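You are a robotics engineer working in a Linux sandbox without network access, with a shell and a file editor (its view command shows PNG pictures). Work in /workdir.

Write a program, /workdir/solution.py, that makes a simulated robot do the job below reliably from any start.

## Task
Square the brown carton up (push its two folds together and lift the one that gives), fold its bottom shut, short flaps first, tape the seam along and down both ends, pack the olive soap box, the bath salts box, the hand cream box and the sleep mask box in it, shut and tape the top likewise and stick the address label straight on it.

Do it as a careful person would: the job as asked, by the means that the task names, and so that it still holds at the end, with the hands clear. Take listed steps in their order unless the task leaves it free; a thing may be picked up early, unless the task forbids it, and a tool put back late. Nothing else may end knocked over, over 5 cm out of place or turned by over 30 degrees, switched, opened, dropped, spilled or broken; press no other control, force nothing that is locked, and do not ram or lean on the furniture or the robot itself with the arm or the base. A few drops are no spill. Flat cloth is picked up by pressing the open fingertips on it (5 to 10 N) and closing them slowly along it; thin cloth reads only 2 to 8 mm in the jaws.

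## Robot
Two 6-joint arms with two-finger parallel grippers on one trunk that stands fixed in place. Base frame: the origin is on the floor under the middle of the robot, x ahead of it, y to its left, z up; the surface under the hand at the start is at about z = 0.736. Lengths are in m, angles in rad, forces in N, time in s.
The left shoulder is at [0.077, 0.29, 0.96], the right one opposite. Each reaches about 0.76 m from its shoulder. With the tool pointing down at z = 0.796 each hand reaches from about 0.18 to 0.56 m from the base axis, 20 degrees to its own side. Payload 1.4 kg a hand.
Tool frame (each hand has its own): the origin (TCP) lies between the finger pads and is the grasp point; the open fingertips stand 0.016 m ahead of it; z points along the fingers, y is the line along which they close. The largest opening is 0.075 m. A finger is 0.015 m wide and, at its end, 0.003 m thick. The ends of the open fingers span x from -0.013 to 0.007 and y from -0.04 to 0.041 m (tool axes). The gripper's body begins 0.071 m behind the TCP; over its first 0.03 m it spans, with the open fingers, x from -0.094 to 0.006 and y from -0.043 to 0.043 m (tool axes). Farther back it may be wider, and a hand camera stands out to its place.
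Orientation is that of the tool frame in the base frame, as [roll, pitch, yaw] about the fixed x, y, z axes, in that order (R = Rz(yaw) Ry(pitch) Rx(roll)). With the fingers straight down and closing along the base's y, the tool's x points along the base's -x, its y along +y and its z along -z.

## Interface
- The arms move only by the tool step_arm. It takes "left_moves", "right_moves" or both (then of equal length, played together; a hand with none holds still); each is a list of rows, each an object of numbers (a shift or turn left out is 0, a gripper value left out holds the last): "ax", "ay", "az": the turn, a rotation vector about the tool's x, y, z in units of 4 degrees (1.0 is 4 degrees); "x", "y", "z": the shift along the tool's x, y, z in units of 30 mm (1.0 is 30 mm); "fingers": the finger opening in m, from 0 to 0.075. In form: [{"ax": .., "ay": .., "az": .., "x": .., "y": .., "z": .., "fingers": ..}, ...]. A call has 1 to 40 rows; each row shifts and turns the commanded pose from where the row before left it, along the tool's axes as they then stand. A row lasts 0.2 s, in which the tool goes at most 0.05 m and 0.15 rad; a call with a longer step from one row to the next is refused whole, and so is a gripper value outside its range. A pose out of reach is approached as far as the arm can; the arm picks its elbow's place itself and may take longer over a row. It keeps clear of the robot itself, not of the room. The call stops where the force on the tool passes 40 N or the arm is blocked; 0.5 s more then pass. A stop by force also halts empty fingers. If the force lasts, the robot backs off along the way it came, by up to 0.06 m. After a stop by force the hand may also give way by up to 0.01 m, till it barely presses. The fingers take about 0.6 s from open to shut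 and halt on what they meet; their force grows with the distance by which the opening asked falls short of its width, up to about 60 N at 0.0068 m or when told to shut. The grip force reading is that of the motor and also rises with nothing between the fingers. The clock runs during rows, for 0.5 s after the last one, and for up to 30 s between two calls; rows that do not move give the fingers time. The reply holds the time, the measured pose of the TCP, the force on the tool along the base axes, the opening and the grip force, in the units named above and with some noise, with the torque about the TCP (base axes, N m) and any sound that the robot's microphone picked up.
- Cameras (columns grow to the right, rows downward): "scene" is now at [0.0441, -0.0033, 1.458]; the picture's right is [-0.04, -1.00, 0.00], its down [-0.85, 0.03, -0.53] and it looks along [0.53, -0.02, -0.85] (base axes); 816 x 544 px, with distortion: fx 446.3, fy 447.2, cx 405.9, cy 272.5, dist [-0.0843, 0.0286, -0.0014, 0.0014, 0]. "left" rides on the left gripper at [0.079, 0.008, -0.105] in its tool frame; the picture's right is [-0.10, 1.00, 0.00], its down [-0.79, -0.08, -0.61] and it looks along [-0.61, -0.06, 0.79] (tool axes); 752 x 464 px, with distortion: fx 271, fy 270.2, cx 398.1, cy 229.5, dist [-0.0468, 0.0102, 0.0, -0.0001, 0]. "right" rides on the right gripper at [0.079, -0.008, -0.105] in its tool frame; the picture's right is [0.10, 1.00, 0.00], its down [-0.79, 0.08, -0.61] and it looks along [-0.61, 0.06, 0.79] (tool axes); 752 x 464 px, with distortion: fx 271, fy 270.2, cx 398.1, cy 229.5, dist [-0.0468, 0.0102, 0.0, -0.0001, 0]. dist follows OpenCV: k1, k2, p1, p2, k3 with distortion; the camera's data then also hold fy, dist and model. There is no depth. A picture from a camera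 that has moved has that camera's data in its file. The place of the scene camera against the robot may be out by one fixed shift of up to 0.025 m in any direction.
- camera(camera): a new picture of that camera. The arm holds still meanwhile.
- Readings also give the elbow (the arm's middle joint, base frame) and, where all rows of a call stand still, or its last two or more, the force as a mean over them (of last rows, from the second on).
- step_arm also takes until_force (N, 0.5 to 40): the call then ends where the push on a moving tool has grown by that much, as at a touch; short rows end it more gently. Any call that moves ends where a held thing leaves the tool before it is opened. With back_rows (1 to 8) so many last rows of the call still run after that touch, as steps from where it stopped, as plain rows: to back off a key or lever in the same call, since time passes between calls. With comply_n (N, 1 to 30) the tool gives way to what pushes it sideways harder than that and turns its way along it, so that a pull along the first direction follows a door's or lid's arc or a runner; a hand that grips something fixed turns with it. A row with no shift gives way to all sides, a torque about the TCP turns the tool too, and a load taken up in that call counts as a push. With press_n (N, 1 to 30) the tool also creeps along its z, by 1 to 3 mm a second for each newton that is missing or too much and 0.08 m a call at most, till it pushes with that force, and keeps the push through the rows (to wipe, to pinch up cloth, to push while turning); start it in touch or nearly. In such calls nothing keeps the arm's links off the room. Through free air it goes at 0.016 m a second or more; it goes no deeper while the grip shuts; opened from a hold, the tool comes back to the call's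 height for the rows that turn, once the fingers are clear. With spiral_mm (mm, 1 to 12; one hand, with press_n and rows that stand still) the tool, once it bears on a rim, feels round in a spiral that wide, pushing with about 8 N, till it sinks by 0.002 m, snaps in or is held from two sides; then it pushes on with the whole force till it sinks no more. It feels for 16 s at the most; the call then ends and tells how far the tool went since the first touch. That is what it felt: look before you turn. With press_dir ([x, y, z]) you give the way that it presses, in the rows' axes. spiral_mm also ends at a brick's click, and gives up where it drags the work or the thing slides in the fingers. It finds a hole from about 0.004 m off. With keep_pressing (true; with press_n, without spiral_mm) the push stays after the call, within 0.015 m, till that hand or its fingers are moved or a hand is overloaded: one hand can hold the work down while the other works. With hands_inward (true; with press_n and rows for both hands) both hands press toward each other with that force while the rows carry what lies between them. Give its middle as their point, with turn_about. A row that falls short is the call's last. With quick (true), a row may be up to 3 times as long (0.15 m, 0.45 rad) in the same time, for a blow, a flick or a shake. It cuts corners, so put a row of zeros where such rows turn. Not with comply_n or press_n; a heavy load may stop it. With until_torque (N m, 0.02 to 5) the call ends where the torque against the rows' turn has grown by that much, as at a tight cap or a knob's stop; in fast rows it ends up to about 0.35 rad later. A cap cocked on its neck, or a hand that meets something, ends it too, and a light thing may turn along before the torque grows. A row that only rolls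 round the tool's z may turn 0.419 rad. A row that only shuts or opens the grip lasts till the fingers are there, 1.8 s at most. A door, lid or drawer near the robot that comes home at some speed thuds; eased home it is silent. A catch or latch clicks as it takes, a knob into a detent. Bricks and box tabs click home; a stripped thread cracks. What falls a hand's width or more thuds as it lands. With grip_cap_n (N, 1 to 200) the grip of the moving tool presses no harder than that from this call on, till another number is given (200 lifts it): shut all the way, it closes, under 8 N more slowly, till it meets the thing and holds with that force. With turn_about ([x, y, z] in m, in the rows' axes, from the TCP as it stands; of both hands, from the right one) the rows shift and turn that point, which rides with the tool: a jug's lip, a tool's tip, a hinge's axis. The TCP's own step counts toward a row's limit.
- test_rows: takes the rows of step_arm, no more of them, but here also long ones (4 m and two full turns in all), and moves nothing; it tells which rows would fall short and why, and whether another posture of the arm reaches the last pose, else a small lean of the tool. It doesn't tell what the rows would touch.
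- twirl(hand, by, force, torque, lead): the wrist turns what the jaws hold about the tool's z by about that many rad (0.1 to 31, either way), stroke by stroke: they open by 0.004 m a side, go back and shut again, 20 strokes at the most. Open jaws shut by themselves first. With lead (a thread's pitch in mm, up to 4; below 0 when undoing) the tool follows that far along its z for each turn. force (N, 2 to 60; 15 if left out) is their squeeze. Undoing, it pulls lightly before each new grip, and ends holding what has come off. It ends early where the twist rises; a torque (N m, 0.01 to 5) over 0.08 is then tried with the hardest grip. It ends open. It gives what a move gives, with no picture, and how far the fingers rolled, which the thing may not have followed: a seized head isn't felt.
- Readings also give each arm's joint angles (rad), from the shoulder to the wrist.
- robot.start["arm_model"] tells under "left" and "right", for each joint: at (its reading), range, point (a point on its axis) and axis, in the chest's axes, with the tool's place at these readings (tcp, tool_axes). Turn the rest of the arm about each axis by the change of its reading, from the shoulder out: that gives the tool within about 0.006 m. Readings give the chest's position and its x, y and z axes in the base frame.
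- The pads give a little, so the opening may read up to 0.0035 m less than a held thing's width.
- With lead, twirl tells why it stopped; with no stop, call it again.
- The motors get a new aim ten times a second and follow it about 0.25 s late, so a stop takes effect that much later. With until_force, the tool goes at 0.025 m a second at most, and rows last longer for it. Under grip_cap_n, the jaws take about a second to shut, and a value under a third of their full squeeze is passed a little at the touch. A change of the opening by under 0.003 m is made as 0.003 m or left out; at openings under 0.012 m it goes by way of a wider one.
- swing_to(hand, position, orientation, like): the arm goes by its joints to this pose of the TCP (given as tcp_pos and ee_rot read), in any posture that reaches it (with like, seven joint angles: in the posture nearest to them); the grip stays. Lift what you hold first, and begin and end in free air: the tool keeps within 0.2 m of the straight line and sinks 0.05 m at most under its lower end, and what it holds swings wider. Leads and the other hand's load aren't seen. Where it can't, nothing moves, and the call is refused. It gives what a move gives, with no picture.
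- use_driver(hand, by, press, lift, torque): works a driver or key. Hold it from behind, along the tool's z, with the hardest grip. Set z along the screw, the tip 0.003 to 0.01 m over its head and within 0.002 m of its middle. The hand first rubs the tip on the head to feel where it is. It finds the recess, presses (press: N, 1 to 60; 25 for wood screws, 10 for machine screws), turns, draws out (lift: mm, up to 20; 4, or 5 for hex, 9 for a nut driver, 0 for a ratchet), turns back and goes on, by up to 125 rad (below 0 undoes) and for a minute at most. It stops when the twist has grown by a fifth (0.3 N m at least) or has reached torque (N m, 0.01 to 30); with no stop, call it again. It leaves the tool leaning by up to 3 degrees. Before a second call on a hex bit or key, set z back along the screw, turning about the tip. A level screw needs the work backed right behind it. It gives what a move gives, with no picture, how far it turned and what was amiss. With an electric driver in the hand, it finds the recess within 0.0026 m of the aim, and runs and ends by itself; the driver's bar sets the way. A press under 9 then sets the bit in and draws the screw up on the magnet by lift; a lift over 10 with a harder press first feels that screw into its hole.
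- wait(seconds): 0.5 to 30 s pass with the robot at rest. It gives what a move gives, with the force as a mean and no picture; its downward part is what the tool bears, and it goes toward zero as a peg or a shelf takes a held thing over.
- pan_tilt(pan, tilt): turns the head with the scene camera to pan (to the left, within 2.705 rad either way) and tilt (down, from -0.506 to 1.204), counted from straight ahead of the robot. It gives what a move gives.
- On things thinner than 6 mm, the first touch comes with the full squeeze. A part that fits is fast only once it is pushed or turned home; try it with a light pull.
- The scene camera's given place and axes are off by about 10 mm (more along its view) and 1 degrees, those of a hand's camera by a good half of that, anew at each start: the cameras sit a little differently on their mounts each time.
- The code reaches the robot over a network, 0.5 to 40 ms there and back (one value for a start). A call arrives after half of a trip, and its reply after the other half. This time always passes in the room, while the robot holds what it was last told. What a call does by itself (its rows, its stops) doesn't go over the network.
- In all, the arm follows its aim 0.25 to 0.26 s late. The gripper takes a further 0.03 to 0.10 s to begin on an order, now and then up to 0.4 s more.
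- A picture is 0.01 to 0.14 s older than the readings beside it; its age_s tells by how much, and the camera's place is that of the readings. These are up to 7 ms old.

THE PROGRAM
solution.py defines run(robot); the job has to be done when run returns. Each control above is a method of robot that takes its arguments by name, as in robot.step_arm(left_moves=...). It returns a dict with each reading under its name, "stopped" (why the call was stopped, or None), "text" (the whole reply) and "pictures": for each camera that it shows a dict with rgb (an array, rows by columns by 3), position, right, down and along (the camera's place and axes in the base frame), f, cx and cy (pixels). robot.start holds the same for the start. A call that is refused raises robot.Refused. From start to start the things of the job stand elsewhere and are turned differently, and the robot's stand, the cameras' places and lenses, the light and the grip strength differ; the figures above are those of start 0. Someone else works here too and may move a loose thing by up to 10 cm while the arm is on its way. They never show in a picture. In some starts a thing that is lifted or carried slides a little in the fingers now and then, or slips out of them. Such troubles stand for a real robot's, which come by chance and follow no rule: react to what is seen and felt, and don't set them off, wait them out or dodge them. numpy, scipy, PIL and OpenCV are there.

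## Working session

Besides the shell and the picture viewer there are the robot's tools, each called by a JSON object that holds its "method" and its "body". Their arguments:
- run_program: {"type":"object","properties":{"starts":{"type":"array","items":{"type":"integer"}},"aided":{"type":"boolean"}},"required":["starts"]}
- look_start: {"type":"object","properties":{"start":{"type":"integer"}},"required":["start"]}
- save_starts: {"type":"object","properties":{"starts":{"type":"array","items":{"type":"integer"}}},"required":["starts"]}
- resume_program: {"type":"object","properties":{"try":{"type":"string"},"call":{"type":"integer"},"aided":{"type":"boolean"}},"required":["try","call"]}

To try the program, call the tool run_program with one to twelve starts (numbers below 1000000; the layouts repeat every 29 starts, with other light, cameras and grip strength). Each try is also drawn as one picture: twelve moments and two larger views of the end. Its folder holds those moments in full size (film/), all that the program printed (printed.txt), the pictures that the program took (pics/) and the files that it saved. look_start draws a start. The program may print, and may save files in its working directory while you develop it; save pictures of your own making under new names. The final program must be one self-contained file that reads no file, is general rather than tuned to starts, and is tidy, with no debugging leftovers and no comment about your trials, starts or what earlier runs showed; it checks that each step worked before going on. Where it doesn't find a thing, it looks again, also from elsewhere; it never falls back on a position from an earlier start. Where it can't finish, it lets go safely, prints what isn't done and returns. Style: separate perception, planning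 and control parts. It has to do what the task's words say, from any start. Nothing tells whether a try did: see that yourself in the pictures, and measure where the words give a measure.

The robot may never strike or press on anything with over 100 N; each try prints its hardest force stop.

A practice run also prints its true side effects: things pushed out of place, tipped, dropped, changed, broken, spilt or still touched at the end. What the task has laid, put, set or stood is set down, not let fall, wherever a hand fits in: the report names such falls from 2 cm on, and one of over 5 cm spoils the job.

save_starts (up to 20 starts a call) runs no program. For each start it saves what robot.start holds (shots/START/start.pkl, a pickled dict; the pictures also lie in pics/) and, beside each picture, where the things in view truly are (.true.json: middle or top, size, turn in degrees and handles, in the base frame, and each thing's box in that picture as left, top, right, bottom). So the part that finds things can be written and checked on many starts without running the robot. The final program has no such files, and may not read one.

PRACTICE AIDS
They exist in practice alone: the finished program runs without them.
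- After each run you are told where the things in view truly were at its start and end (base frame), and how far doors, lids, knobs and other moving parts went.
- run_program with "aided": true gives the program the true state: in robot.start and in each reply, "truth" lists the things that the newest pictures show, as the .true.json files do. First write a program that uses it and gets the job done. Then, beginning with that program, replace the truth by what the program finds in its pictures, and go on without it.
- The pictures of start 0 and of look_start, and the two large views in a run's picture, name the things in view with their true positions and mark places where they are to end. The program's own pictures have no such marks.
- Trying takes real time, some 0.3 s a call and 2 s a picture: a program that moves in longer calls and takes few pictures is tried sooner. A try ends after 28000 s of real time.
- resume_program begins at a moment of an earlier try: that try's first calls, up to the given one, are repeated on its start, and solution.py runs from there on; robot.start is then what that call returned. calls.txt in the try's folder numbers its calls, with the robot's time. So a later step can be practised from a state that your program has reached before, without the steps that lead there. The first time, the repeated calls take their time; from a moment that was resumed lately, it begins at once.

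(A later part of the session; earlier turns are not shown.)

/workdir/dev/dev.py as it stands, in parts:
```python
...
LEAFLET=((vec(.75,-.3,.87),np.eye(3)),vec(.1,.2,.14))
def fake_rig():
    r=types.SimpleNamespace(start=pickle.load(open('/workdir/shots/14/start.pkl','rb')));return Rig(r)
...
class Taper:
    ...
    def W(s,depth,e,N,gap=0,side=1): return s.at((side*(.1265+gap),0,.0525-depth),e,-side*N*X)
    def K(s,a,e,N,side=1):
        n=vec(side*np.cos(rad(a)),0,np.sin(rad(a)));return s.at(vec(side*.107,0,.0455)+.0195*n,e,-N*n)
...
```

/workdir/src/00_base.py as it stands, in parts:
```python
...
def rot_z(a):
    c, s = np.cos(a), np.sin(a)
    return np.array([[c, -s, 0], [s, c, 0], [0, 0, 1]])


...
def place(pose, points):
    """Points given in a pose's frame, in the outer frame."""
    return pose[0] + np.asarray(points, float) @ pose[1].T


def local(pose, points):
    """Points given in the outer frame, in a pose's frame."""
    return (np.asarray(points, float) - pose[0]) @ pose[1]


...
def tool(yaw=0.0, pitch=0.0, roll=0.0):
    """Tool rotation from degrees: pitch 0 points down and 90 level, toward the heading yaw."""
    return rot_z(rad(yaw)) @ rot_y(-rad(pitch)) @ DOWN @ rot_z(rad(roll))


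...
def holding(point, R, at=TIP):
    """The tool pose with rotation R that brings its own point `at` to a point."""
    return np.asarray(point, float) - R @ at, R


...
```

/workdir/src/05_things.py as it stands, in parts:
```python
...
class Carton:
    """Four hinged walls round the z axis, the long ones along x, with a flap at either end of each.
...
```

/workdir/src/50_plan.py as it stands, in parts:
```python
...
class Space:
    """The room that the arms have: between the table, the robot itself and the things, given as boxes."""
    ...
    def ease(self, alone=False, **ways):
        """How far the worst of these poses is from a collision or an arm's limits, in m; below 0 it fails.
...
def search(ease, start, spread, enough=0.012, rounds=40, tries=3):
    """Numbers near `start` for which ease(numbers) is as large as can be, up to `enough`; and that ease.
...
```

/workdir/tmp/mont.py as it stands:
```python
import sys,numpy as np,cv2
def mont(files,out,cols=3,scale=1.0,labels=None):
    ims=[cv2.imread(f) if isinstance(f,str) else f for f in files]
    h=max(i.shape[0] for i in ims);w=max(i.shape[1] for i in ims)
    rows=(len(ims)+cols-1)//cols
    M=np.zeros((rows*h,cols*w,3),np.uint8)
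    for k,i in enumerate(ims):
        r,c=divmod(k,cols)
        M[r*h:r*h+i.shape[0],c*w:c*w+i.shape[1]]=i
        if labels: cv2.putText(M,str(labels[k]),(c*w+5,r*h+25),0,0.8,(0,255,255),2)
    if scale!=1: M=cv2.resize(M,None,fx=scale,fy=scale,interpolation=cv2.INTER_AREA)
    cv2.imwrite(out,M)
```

View /workdir/tmp/m0.png

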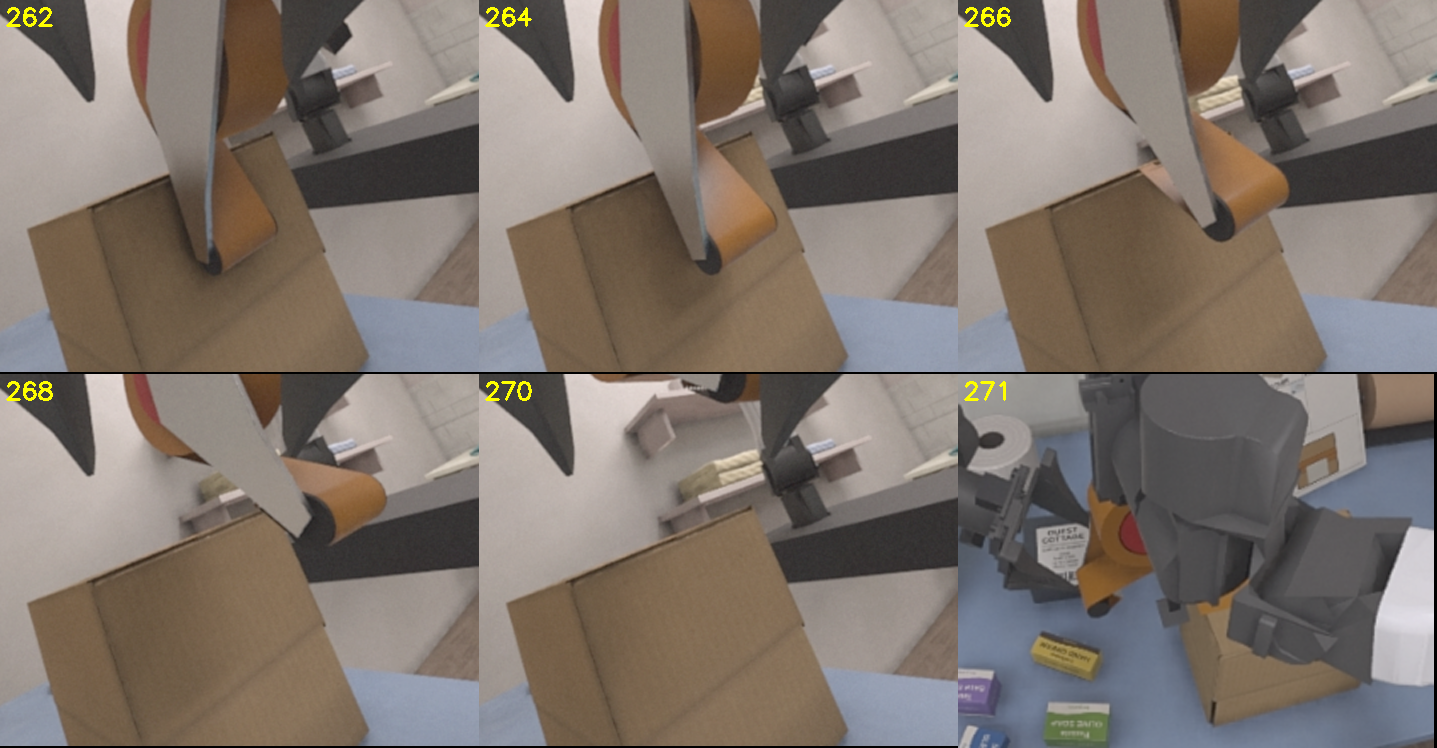

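```bash
cd /workdir; cat >> dev/dev.py <<'E'
GUN_BALLS=np.array([(u,-.018,0,.018) for u in (-.14,-.115,-.09,-.04)]+[(.04+.028*np.cos(a),.01+.028*np.sin(a),0,.031) for a in np.arange(6)*np.pi/3]+[(.141,-.05,w,.015) for w in (-.014,.014)]+[(.11,-.033,w,.016) for w in (-.014,.014)])
def hold_gun(rig,TG): rig.held['right']=np.c_[local(TG,GUN_BALLS[:,:3]),GUN_BALLS[:,3]]
E
cat > tmp/w2.py <<'E'
import sys;sys.path.insert(0,'/workdir/dev')
from dev import *
rig=fake_rig();TG=(vec(-.06,-.018,-.003),np.diag([1.,-1,-1]));hold_gun(rig,TG);rig.held['right']=rig.held['right'][:-4]
for z in (.872,.7935):
  for cx,cy,yaw in [(.43,-.19,-85),(.47,-.25,-85),(.47,-.2,-70),(.5,-.15,-90)]:
    c=Carton((vec(cx,cy,z),rot_z(rad(yaw))));t=Taper(c,TG);S=Space(rig,.741,[LEAFLET],[(c.pose,vec(.114,.084,.0525))],left=0,right=.022)
    for e in (10,25,45):
        def L(x): return holding(place(c.pose,(np.clip(x[0],-.08,.08),np.clip(x[1],-.06,.06),.0525)),tool(x[2],np.clip(x[3],0,55),x[4]))
        x,v=search(lambda x:S.ease(left=[L(x)]*2,right=[t.K(90,e+10,0,-1),t.W(.055,e,0,0,-1)]),(-.02,.02,-60,30,0),(.04,.03,30,20,60),enough=.025,rounds=25,tries=2)
        print(z,cx,cy,yaw,e,np.round(x,2),round(v,3))
E
python3 tmp/w2.py
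```

```text
0.872 0.43 -0.19 -85 10 [ -0.    -0.07 -68.91  45.99 -17.07] 0.005
0.872 0.43 -0.19 -85 25 [ -0.07  -0.06   5.84  30.58 -47.97] -0.019
0.872 0.43 -0.19 -85 45 [ -0.08   0.07 -92.82  79.48 -35.17] -0.02
0.872 0.47 -0.25 -85 10 [ -0.07  -0.04 -38.65  41.97  -1.19] -0.007
0.872 0.47 -0.25 -85 25 [ -0.01   0.01 -39.45  52.46  16.47] -0.029
0.872 0.47 -0.25 -85 45 [ -0.01  -0.03 -48.15  47.52  71.27] -0.027
0.872 0.47 -0.2 -70 10 [ -0.07  -0.08 -28.35  37.99  -4.92] 0.002
0.872 0.47 -0.2 -70 25 [ -0.04  -0.03 -47.25  38.4  -16.01] -0.024
0.872 0.47 -0.2 -70 45 [ -0.1    0.07 -90.89  66.61  -9.04] -0.013
0.872 0.5 -0.15 -90 10 [ -0.03  -0.09 -60.62  34.96 -18.87] 0.006
0.872 0.5 -0.15 -90 25 [ -0.08  -0.07 -66.84  25.33  39.81] -0.017
0.872 0.5 -0.15 -90 45 [ -0.     0.02 -62.79  36.98  37.01] -0.027
0.7935 0.43 -0.19 -85 10 [ -0.02  -0.04 -51.83  33.35 -21.39] 0.01
0.7935 0.43 -0.19 -85 25 [ -0.01  -0.06 -73.82  38.46   3.24] -0.004
0.7935 0.43 -0.19 -85 45 [  -0.12    0.09 -102.79   38.44 -183.85] -0.016
0.7935 0.47 -0.25 -85 10 [ -0.03  -0.08 -72.42  50.15 -19.88] -0.005
0.7935 0.47 -0.25 -85 25 [ -0.07  -0.05 -24.59  35.65  -3.24] -0.022
0.7935 0.47 -0.25 -85 45 [ -0.05  -0.   -67.69  55.42  43.91] -0.028
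0.7935 0.47 -0.2 -70 10 [ -0.03   0.02 -40.97  39.18 -15.29] -0.013
0.7935 0.47 -0.2 -70 25 [ -0.04  -0.06 -59.56  36.21  -4.21] -0.013
0.7935 0.47 -0.2 -70 45 [ -0.17   0.08 -92.52  57.9  -46.63] 0.005
0.7935 0.5 -0.15 -90 10 [ -0.01  -0.03 -57.71  38.06 -37.11] 0.011
0.7935 0.5 -0.15 -90 25 [ -0.02  -0.05 -68.61  35.71 -22.23] -0.009
0.7935 0.5 -0.15 -90 45 [ -0.05   0.02 -81.08  47.98 -53.92] -0.029
```

```bash
cd /workdir && cat > tmp/w2.py <<'E'
import sys;sys.path.insert(0,'/workdir/dev')
from dev import *
rig=fake_rig();TG=(vec(-.06,-.018,-.003),np.diag([1.,-1,-1]));hold_gun(rig,TG);rig.held['right']=rig.held['right'][:-4]
for z in (.872,.7935)[int(sys.argv[1])::2]:
  for cx,cy,yaw in [(.47,-.2,-50),(.47,-.2,-35),(.5,-.15,-50),(.5,-.15,-35),(.5,-.15,-20),(.53,-.2,-40),(.5,-.1,-40),(.45,-.1,-40)]:
    c=Carton((vec(cx,cy,z),rot_z(rad(yaw))));t=Taper(c,TG);S=Space(rig,.741,[],[(c.pose,vec(.114,.084,.0525))],left=0,right=.022)
    s='%s w1 %.3f'%((z,cx,cy,yaw),S.ease(True,right=[t.W(.055,108,0,.015),t.K(90,100,0)]))
    for e in (45,55):
        def L(x): return holding(place(c.pose,(np.clip(x[0],-.08,.08),np.clip(x[1],-.06,.06),.0525)),tool(x[2],np.clip(x[3],0,55),x[4]))
        Rs=[t.K(90,e+25,0,-1),t.W(.055,e,0,0,-1),t.W(.055,e+30,0,0.05,-1)]
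        x,v=search(lambda x:S.ease(left=[L(x)]*3,right=Rs),(0,.05,-70,40,0),(.04,.02,30,20,60),enough=.025,rounds=20,tries=2)
        s+=' | e%d r%.3f %s %.3f'%(e,S.ease(True,right=Rs),np.round(x*(100,100,1,1,1)).astype(int),v)
    print(s)
E
export OMP_NUM_THREADS=1; python3 tmp/w2.py 0 > tmp/o0 & python3 tmp/w2.py 1 > tmp/o1; wait; cat tmp/o0 tmp/o1
```

```text
(0.872, 0.47, -0.2, -50) w1 0.042 | e45 r0.036 [ -6   6 -93  69 -29] 0.018 | e55 r0.039 [ -7   6 -92  72 -47] 0.015
(0.872, 0.47, -0.2, -35) w1 0.025 | e45 r0.014 [ -2   6 -80  58 -23] 0.014 | e55 r0.023 [ -6   7 -87  48 -46] 0.020
(0.872, 0.5, -0.15, -50) w1 0.054 | e45 r0.057 [-12   8 -95  76 -31] 0.018 | e55 r0.058 [ -8   6 -94  68 -34] 0.016
(0.872, 0.5, -0.15, -35) w1 0.032 | e45 r0.029 [-11   7 -89  45 -50] 0.021 | e55 r0.037 [ -7   8 -94  53 -37] 0.020
(0.872, 0.5, -0.15, -20) w1 -0.038 | e45 r0.014 [  0   5 -67  50 -38] 0.014 | e55 r0.027 [  1   8 -74  52 -27] 0.021
(0.872, 0.53, -0.2, -40) w1 0.007 | e45 r0.031 [ -8   7 -85  73 -30] 0.018 | e55 r0.039 [-10   8 -86  62 -34] 0.017
(0.872, 0.5, -0.1, -40) w1 0.050 | e45 r0.053 [ -2   7 -79  62 -23] 0.018 | e55 r0.056 [ -5   7 -96  77 -34] 0.019
(0.872, 0.45, -0.1, -40) w1 0.049 | e45 r0.031 [  1   7 -94  70 -17] 0.021 | e55 r0.048 [  5   7 -88  96  -8] 0.021
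(0.7935, 0.47, -0.2, -50) w1 0.042 | e45 r0.011 [ -3   6 -81  58 -29] 0.011 | e55 r0.021 [  -7    8 -101   56  -32] 0.019
(0.7935, 0.47, -0.2, -35) w1 0.025 | e45 r-0.008 [  0   6 -68  37 -13] -0.008 | e55 r-0.001 [ -1   5 -73  48 -33] -0.001
(0.7935, 0.5, -0.15, -50) w1 0.054 | e45 r0.020 [ -6  11 -94  51 -30] 0.019 | e55 r0.031 [ -5   8 -94  60 -29] 0.018
(0.7935, 0.5, -0.15, -35) w1 0.035 | e45 r0.009 [  0   7 -74  48 -22] 0.009 | e55 r0.018 [  1   6 -74  79 -25] 0.018
(0.7935, 0.5, -0.15, -20) w1 -0.021 | e45 r-0.008 [  0   5 -75  37 -17] -0.008 | e55 r0.005 [  1   6 -71  46 -17] 0.005
(0.7935, 0.53, -0.2, -40) w1 0.025 | e45 r0.009 [ -5   7 -84  57 -23] 0.009 | e55 r0.021 [ -7   7 -90  60 -31] 0.019
(0.7935, 0.5, -0.1, -40) w1 0.050 | e45 r0.018 [  0   6 -84  49 -28] 0.018 | e55 r0.031 [ -2   8 -89  51 -30] 0.021
(0.7935, 0.45, -0.1, -40) w1 0.049 | e45 r0.015 [  2   6 -82  48 -44] 0.015 | e55 r0.029 [ -3   7 -95  44 -42] 0.022
```

```bash
cd /workdir && ls . src dev tmp runs | head -150 && wc -l src/*.py dev/*.py
```

```text
.:
dev
pics
runs
shots
solution.py
src
start0
tmp

dev:
__pycache__
build.py
dev.py
dry.py
flatfit.py
ident.py
lib.py
mk.sh
v.py
view.py
vis.py

runs:
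003_start0
004_start0
005_start0
006_start0
007_start0
007_start7
008_start14
009_start14
010_start14
011_start14
012_start14
013_start14
014_start14
015_start14
016_start14
017_start14
018_start14
019_start14
020_start14
021_start14
022_start14
023_start14
024_start14
025_start14
026_start14
027_start14
028_start14
029_start14
030_start14
031_start14
032_start14
033_start14
034_start14
035_start14
036_start14
037_start14
038_start14
039_start14
040_start14
041_start14
042_start14
043_start14

src:
00_base.py
05_things.py
10_control.py
20_calib.py
50_plan.py

tmp:
__pycache__
air.py
c1.py
c2.py
c3.py
c4.py
c5.py
carve.py
fit_007_start0.pkl
fit_007_start7.pkl
guard.py
gunreach.py
gunv.py
k.py
k2.py
kin0.py
lay.py
m0.png
m1.png
mont.py
o0
o1
pick.py
shape.py
shape2.py
sight.pkl
summ.py
t.py
w2.py
z.py
  264 src/00_base.py
   44 src/05_things.py
  225 src/10_control.py
  176 src/20_calib.py
  126 src/50_plan.py
    3 dev/build.py
  202 dev/dev.py
   15 dev/dry.py
   82 dev/flatfit.py
   34 dev/ident.py
  149 dev/lib.py
   16 dev/v.py
   22 dev/view.py
   11 dev/vis.py
 1369 total
```

```bash
cd /workdir && cat src/00_base.py src/05_things.py
```

```text
"""Make up a flat carton, pack four boxes in it, tape it and label it, with two arms.

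The parts, in order: geometry and the robot's model, control, perception, planning, the job.
Poses are (position, rotation matrix) in the base frame; lengths are in m and angles in rad.
"""
import itertools

import cv2
import numpy as np
from scipy.optimize import least_squares
from scipy.spatial.distance import cdist
from scipy.spatial.transform import Rotation

# ======================================================================================
# Geometry
# ======================================================================================

rad, deg, norm = np.radians, np.degrees, np.linalg.norm
X, Y, UP = np.eye(3)


def vec(*values):
    return np.array(values, float)


def unit(v):
    return np.asarray(v, float) / norm(v)


def level(v):
    """The horizontal direction of a vector."""
    return unit([v[0], v[1], 0.0])


def cross(a, b):
    return vec(a[1] * b[2] - a[2] * b[1], a[2] * b[0] - a[0] * b[2], a[0] * b[1] - a[1] * b[0])


def heading(v):
    return np.arctan2(v[1], v[0])


def wrap(angle, period=2 * np.pi):
    return (angle + period / 2) % period - period / 2


def rot_x(a):
    c, s = np.cos(a), np.sin(a)
    return np.array([[1, 0, 0], [0, c, -s], [0, s, c]])


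def rot_y(a):
    c, s = np.cos(a), np.sin(a)
    return np.array([[c, 0, s], [0, 1, 0], [-s, 0, c]])


def rot_z(a):
    c, s = np.cos(a), np.sin(a)
    return np.array([[c, -s, 0], [s, c, 0], [0, 0, 1]])


def turn(v):
    """The rotation matrix of a rotation vector."""
    return cv2.Rodrigues(np.asarray(v, float))[0]


def turn_of(R):
    """The rotation vector of a rotation matrix."""
    return Rotation.from_matrix(R).as_rotvec()


def compose(a, b):
    return a[0] + a[1] @ b[0], a[1] @ b[1]


def invert(a):
    return -a[1].T @ a[0], a[1].T


def place(pose, points):
    """Points given in a pose's frame, in the outer frame."""
    return pose[0] + np.asarray(points, float) @ pose[1].T


def local(pose, points):
    """Points given in the outer frame, in a pose's frame."""
    return (np.asarray(points, float) - pose[0]) @ pose[1]


def shifted(pose, by):
    return (pose[0] + by,) + pose[1:]


def swung(pose, pivot, rotation):
    """The pose turned about a point by a rotation vector."""
    Q = turn(rotation)
    return pivot + Q @ (pose[0] - pivot), Q @ pose[1]


def pushing(pose, force):
    """A pose in which the tool also pushes with a force."""
    return pose[0], pose[1], np.asarray(force, float)


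def push_of(pose):
    return pose[2] if len(pose) > 2 else np.zeros(3)


def blend(a, b, t):
    return a[0] + (b[0] - a[0]) * t, a[1] @ turn(turn_of(a[1].T @ b[1]) * t), push_of(a) + (push_of(b) - push_of(a)) * t


def apart(a, b):
    """Distance and angle between two poses."""
    return norm(a[0] - b[0]), np.arccos(np.clip((np.sum(a[1] * b[1]) - 1) / 2, -1, 1))


# ======================================================================================
# The robot's model
# ======================================================================================

HANDS = ("left", "right")
SIDE = {"left": 1, "right": -1}
OTHER = {"left": "right", "right": "left"}
DOWN = np.diag([-1.0, 1.0, -1.0])
OPEN = 0.075
TIP = vec(0.0, 0.0, 0.016)                    # end of the fingers, tool frame
JOINT_MIN = vec(-2.58, -1.535, 0.035, -1.535, 0.035, -2.059)
JOINT_MAX = vec(2.58, 2.059, 3.054, 1.535, 3.106, 2.059)
UPPER_ARM, FOREARM, WRIST_LINK = 0.264, vec(0.245, 0.0, 0.06), 0.074
WRIST_TO_TCP = vec(0.044, 0.0, 0.1663)
STIFFNESS = vec(80.0, 80.0, 80.0, 10.0, 10.0, 10.0)   # of the motors, N m per rad
FLEX = vec(1.2, 1.2, 1.2, 9.0, 8.0, 8.0) * 1e-3   # sag that the motors miss, rad per N m of the arm's weight
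GIVE = 0.5 * FLEX                                 # the same for loads on the tool


# Balls (x, y, z, radius) that cover one finger, from its inner face outward, and the rest of the hand.
FINGER_BALLS = np.array([(0.001, 0.001, 0.012, 0.004), (-0.004, 0.003, 0.002, 0.005)]
                        + [(x, 0.006, -0.012, 0.0065) for x in (-0.002, -0.018)]
                        + [(x, 0.01, -0.03, 0.0105) for x in (-0.006, -0.023, -0.04)]
                        + [(x, 0.018, -0.057, 0.0165) for x in (-0.011, -0.042, -0.073)])
HAND_BALLS = np.array([(x, y, -0.086, 0.017) for x in (-0.079, -0.056, -0.032, -0.009) for y in (-0.029, 0.0, 0.029)]
                      + [(x, 0.0, -0.123, 0.01) for x in (0.0, 0.02, 0.04, 0.06)] + [(0.089, 0.0, -0.121, 0.02)]
                      + [(-0.044, 0.0, z, 0.031) for z in (-0.115, -0.14, -0.166)])


def hand_balls(width):
    finger = FINGER_BALLS + (0.0, width / 2, 0.0, 0.0)
    return np.vstack([finger, finger * (1, -1, 1, 1), HAND_BALLS])


class Arm:
    """The links of one arm, with its shoulder shifted from the nominal place."""

    def __init__(self, hand, shift=(0.0, 0.0, 0.0)):
        self.side = SIDE[hand]
        self.shoulder = vec(0.06, 0.3 * self.side, 0.96) + shift

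    def chain(self, q):
        """Tool pose, and a point and the axis of each joint."""
        s = self.side
        R1 = rot_z(-s * q[0])
        p2 = self.shoulder + 0.02 * R1[:, 0]
        p3 = p2 + R1 @ vec(np.sin(q[1]), 0, np.cos(q[1])) * UPPER_ARM
        p4 = p3 + R1 @ rot_y(q[1] + q[2] - np.pi / 2) @ FOREARM
        R4 = R1 @ rot_y(q[1] + q[2] + q[3] - np.pi)
        p5 = p4 - WRIST_LINK * R4[:, 2]
        R5 = R4 @ rot_x(s * (q[4] - np.pi / 2))
        R = R5 @ rot_z(s * q[5]) @ DOWN
        points = np.array([self.shoulder, p2, p3, p4, p5, p5])
        axes = np.array([-s * UP, R1[:, 1], R1[:, 1], R1[:, 1], s * R4[:, 0], s * R5[:, 2]])
        return (p5 + R @ WRIST_TO_TCP, R), points, axes

    def forward(self, q):
        return self.chain(q)[0]

    def inverse(self, pose):
        """Joint angles for a tool pose, and by how far the arm is too short (it is stretched then)."""
        s = self.side
        w = pose[0] - pose[1] @ WRIST_TO_TCP - self.shoulder
        yaw = heading(w)
        R = rot_z(-yaw) @ pose[1]
        pitch = np.arctan2(R[0, 2], R[2, 2])
        r = np.hypot(w[0], w[1]) - 0.02 - WRIST_LINK * np.sin(pitch)
        z = w[2] - WRIST_LINK * np.cos(pitch)
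        fore, d = norm(FOREARM), max(np.hypot(r, z), 1e-6)
        c = (d * d + UPPER_ARM ** 2 - fore ** 2) / (2 * d * UPPER_ARM)
        q2 = np.arctan2(r, z) - np.arccos(min(max(c, -1), 1))
        q3 = np.arctan2(r - UPPER_ARM * np.sin(q2), z - UPPER_ARM * np.cos(q2)) + np.arctan2(FOREARM[2], FOREARM[0]) - q2
        M = rot_y(pitch - np.pi).T @ R @ DOWN
        q = vec(-s * yaw, q2, q3 % (2 * np.pi), wrap(pitch - q2 - q3),
                np.pi / 2 + s * np.arctan2(-M[1, 2], M[2, 2]), s * np.arctan2(-M[0, 1], M[0, 0]))
        return q, d - UPPER_ARM - fore

    def joints(self, pose):
        return self.inverse(pose)[0]

    def jacobian(self, q, at):
        """How a point of the tool moves with each joint, 3 by 6."""
        pose, points, axes = self.chain(q)
        return np.cross(axes, place(pose, at) - points).T

    def balls(self, q, width):
        """Centres and radii of balls that cover the fingers, the hand and the arm, in that order."""
        pose, points, axes = self.chain(q)
        p2, p3, p4, p5 = points[1:5]
        hand, wrist = hand_balls(width), self.side * axes[4]
        fore = rot_z(-self.side * q[0]) @ vec(np.sin(q[1] + q[2]), 0, np.cos(q[1] + q[2]))
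        centres = [place(pose, hand[:, :3]), p5 + 0.05 * wrist, p5 + 0.025 * wrist, (p4 + p5) / 2 + 0.03 * wrist,
                   p4 - np.outer((0.0, 0.04, 0.08, 0.12, 0.16, 0.2), fore), p3 + np.outer((0.0, 0.2, 0.4, 0.6, 0.8), p2 - p3)]
        return np.vstack(centres), np.r_[hand[:, 3], [0.033] * 3, [0.038] * 6, [0.042] * 5]

    def gravity_torques(self, q):
        (_, R), points, axes = self.chain(q)
        p2, p3, p4, p5 = points[1:5]
        centres = np.array([p2, (p2 + p3) / 2, (p3 + p4) / 2, 0.3 * p4 + 0.7 * p5, p5 + 0.03 * R[:, 2], p5 + 0.085 * R[:, 2]])
        weights = 9.81 * vec(0.0, 1.24, 0.85, 0.46, 0.35, 0.51)
        arms = np.cumsum((weights[:, None] * centres)[::-1], 0)[::-1] - np.cumsum(weights[::-1])[::-1, None] * points
        return arms[:, 0] * axes[:, 1] - arms[:, 1] * axes[:, 0]


NOMINAL = {hand: Arm(hand) for hand in HANDS}


class TrueArm(Arm):
    """An arm as it really is: its joints are off from their readings and give under its weight."""

    def __init__(self, hand, shift=(0.0, 0.0, 0.0), offset=(0.0,) * 6):
        super().__init__(hand, shift)
        self.offset = np.array(offset)

    def from_reading(self, q):
        return q + self.offset + FLEX * self.gravity_torques(q)

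    def to_reading(self, q):
        return q - self.offset - FLEX * self.gravity_torques(q)

    def margin(self, q, short):
        return min((q - self.offset - JOINT_MIN).min(), (JOINT_MAX - q + self.offset).min(), -12.0 * (short + 0.002))

    def slack(self, pose):
        """How far inside the arm's reach a pose is, in rad of the tightest joint; below 0 is outside."""
        return self.margin(*self.inverse(pose))


def tool(yaw=0.0, pitch=0.0, roll=0.0):
    """Tool rotation from degrees: pitch 0 points down and 90 level, toward the heading yaw."""
    return rot_z(rad(yaw)) @ rot_y(-rad(pitch)) @ DOWN @ rot_z(rad(roll))


def pointing(z, y):
    """The tool rotation with the fingers along z that closes as nearly along y as it can."""
    z = unit(z)
    x = unit(cross(y, z))
    return np.column_stack([x, cross(z, x), z])


def holding(point, R, at=TIP):
    """The tool pose with rotation R that brings its own point `at` to a point."""
    return np.asarray(point, float) - R @ at, R


class Unfinished(Exception):
    """A step cannot be done; the text says which."""


# ======================================================================================
# The things' models
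# ======================================================================================

LONG, SHORT, BOARD = 0.22, 0.16, 0.004        # the carton's inner length and width, its board
FLAP = 0.081
LONG_HINGE, SHORT_HINGE = 0.0505, 0.0465      # from the middle of the walls to the flaps' creases
INSET = 0.003                                 # of a flap's side from its wall's corner
NEAR, RIGHT, FAR, LEFT = range(4)             # the walls of the standing carton
END_WALL = {"left": LEFT, "right": RIGHT}
UPPER, LOWER = range(2)
SQUARE = np.pi / 2


class Carton:
    """Four hinged walls round the z axis, the long ones along x, with a flap at either end of each.

    `angle` is that of the near left corner. A flap is at 0 in line with its wall and at SQUARE when shut."""

    def __init__(self, pose, angle=SQUARE, flaps=None):
        self.pose, self.angle = pose, angle
        self.flaps = np.zeros((2, 4)) if flaps is None else np.array(flaps, float)

    def wall(self, wall):
        """A wall's frame: in the middle of its board, x along it, y inward and z along the carton's axis."""
        slant = vec(np.cos(self.angle), np.sin(self.angle), 0.0)
        middle = (-SHORT * slant, LONG * X, SHORT * slant, -LONG * X)[wall] / 2
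        R = rot_z(np.pi * (wall // 2) + self.angle * (wall % 2))
        return compose(self.pose, (middle - BOARD / 2 * R[:, 1], R))

    def flap(self, wall, end=UPPER, angle=None):
        """A flap's frame: in the middle of its crease, x along that, y inward and z to its free edge."""
        angle = self.flaps[end, wall] if angle is None else angle
        R = rot_y(np.pi * end)
        return compose(self.wall(wall), ((LONG_HINGE, SHORT_HINGE)[wall % 2] * R[:, 2], R @ rot_x(-angle)))

    def panels(self):
        """The walls, the upper flaps and the lower flaps, as boxes: pose and half sizes."""
        halves = [vec((LONG, SHORT)[wall % 2] / 2, BOARD / 2, (LONG_HINGE, SHORT_HINGE)[wall % 2]) for wall in range(4)]
        return [(self.wall(wall), halves[wall]) for wall in range(4)] + [
            (compose(self.flap(wall, end), (FLAP / 2 * UP, np.eye(3))), vec(halves[wall][0] - INSET, BOARD / 2, FLAP / 2))
            for end in (UPPER, LOWER) for wall in range(4)]
```

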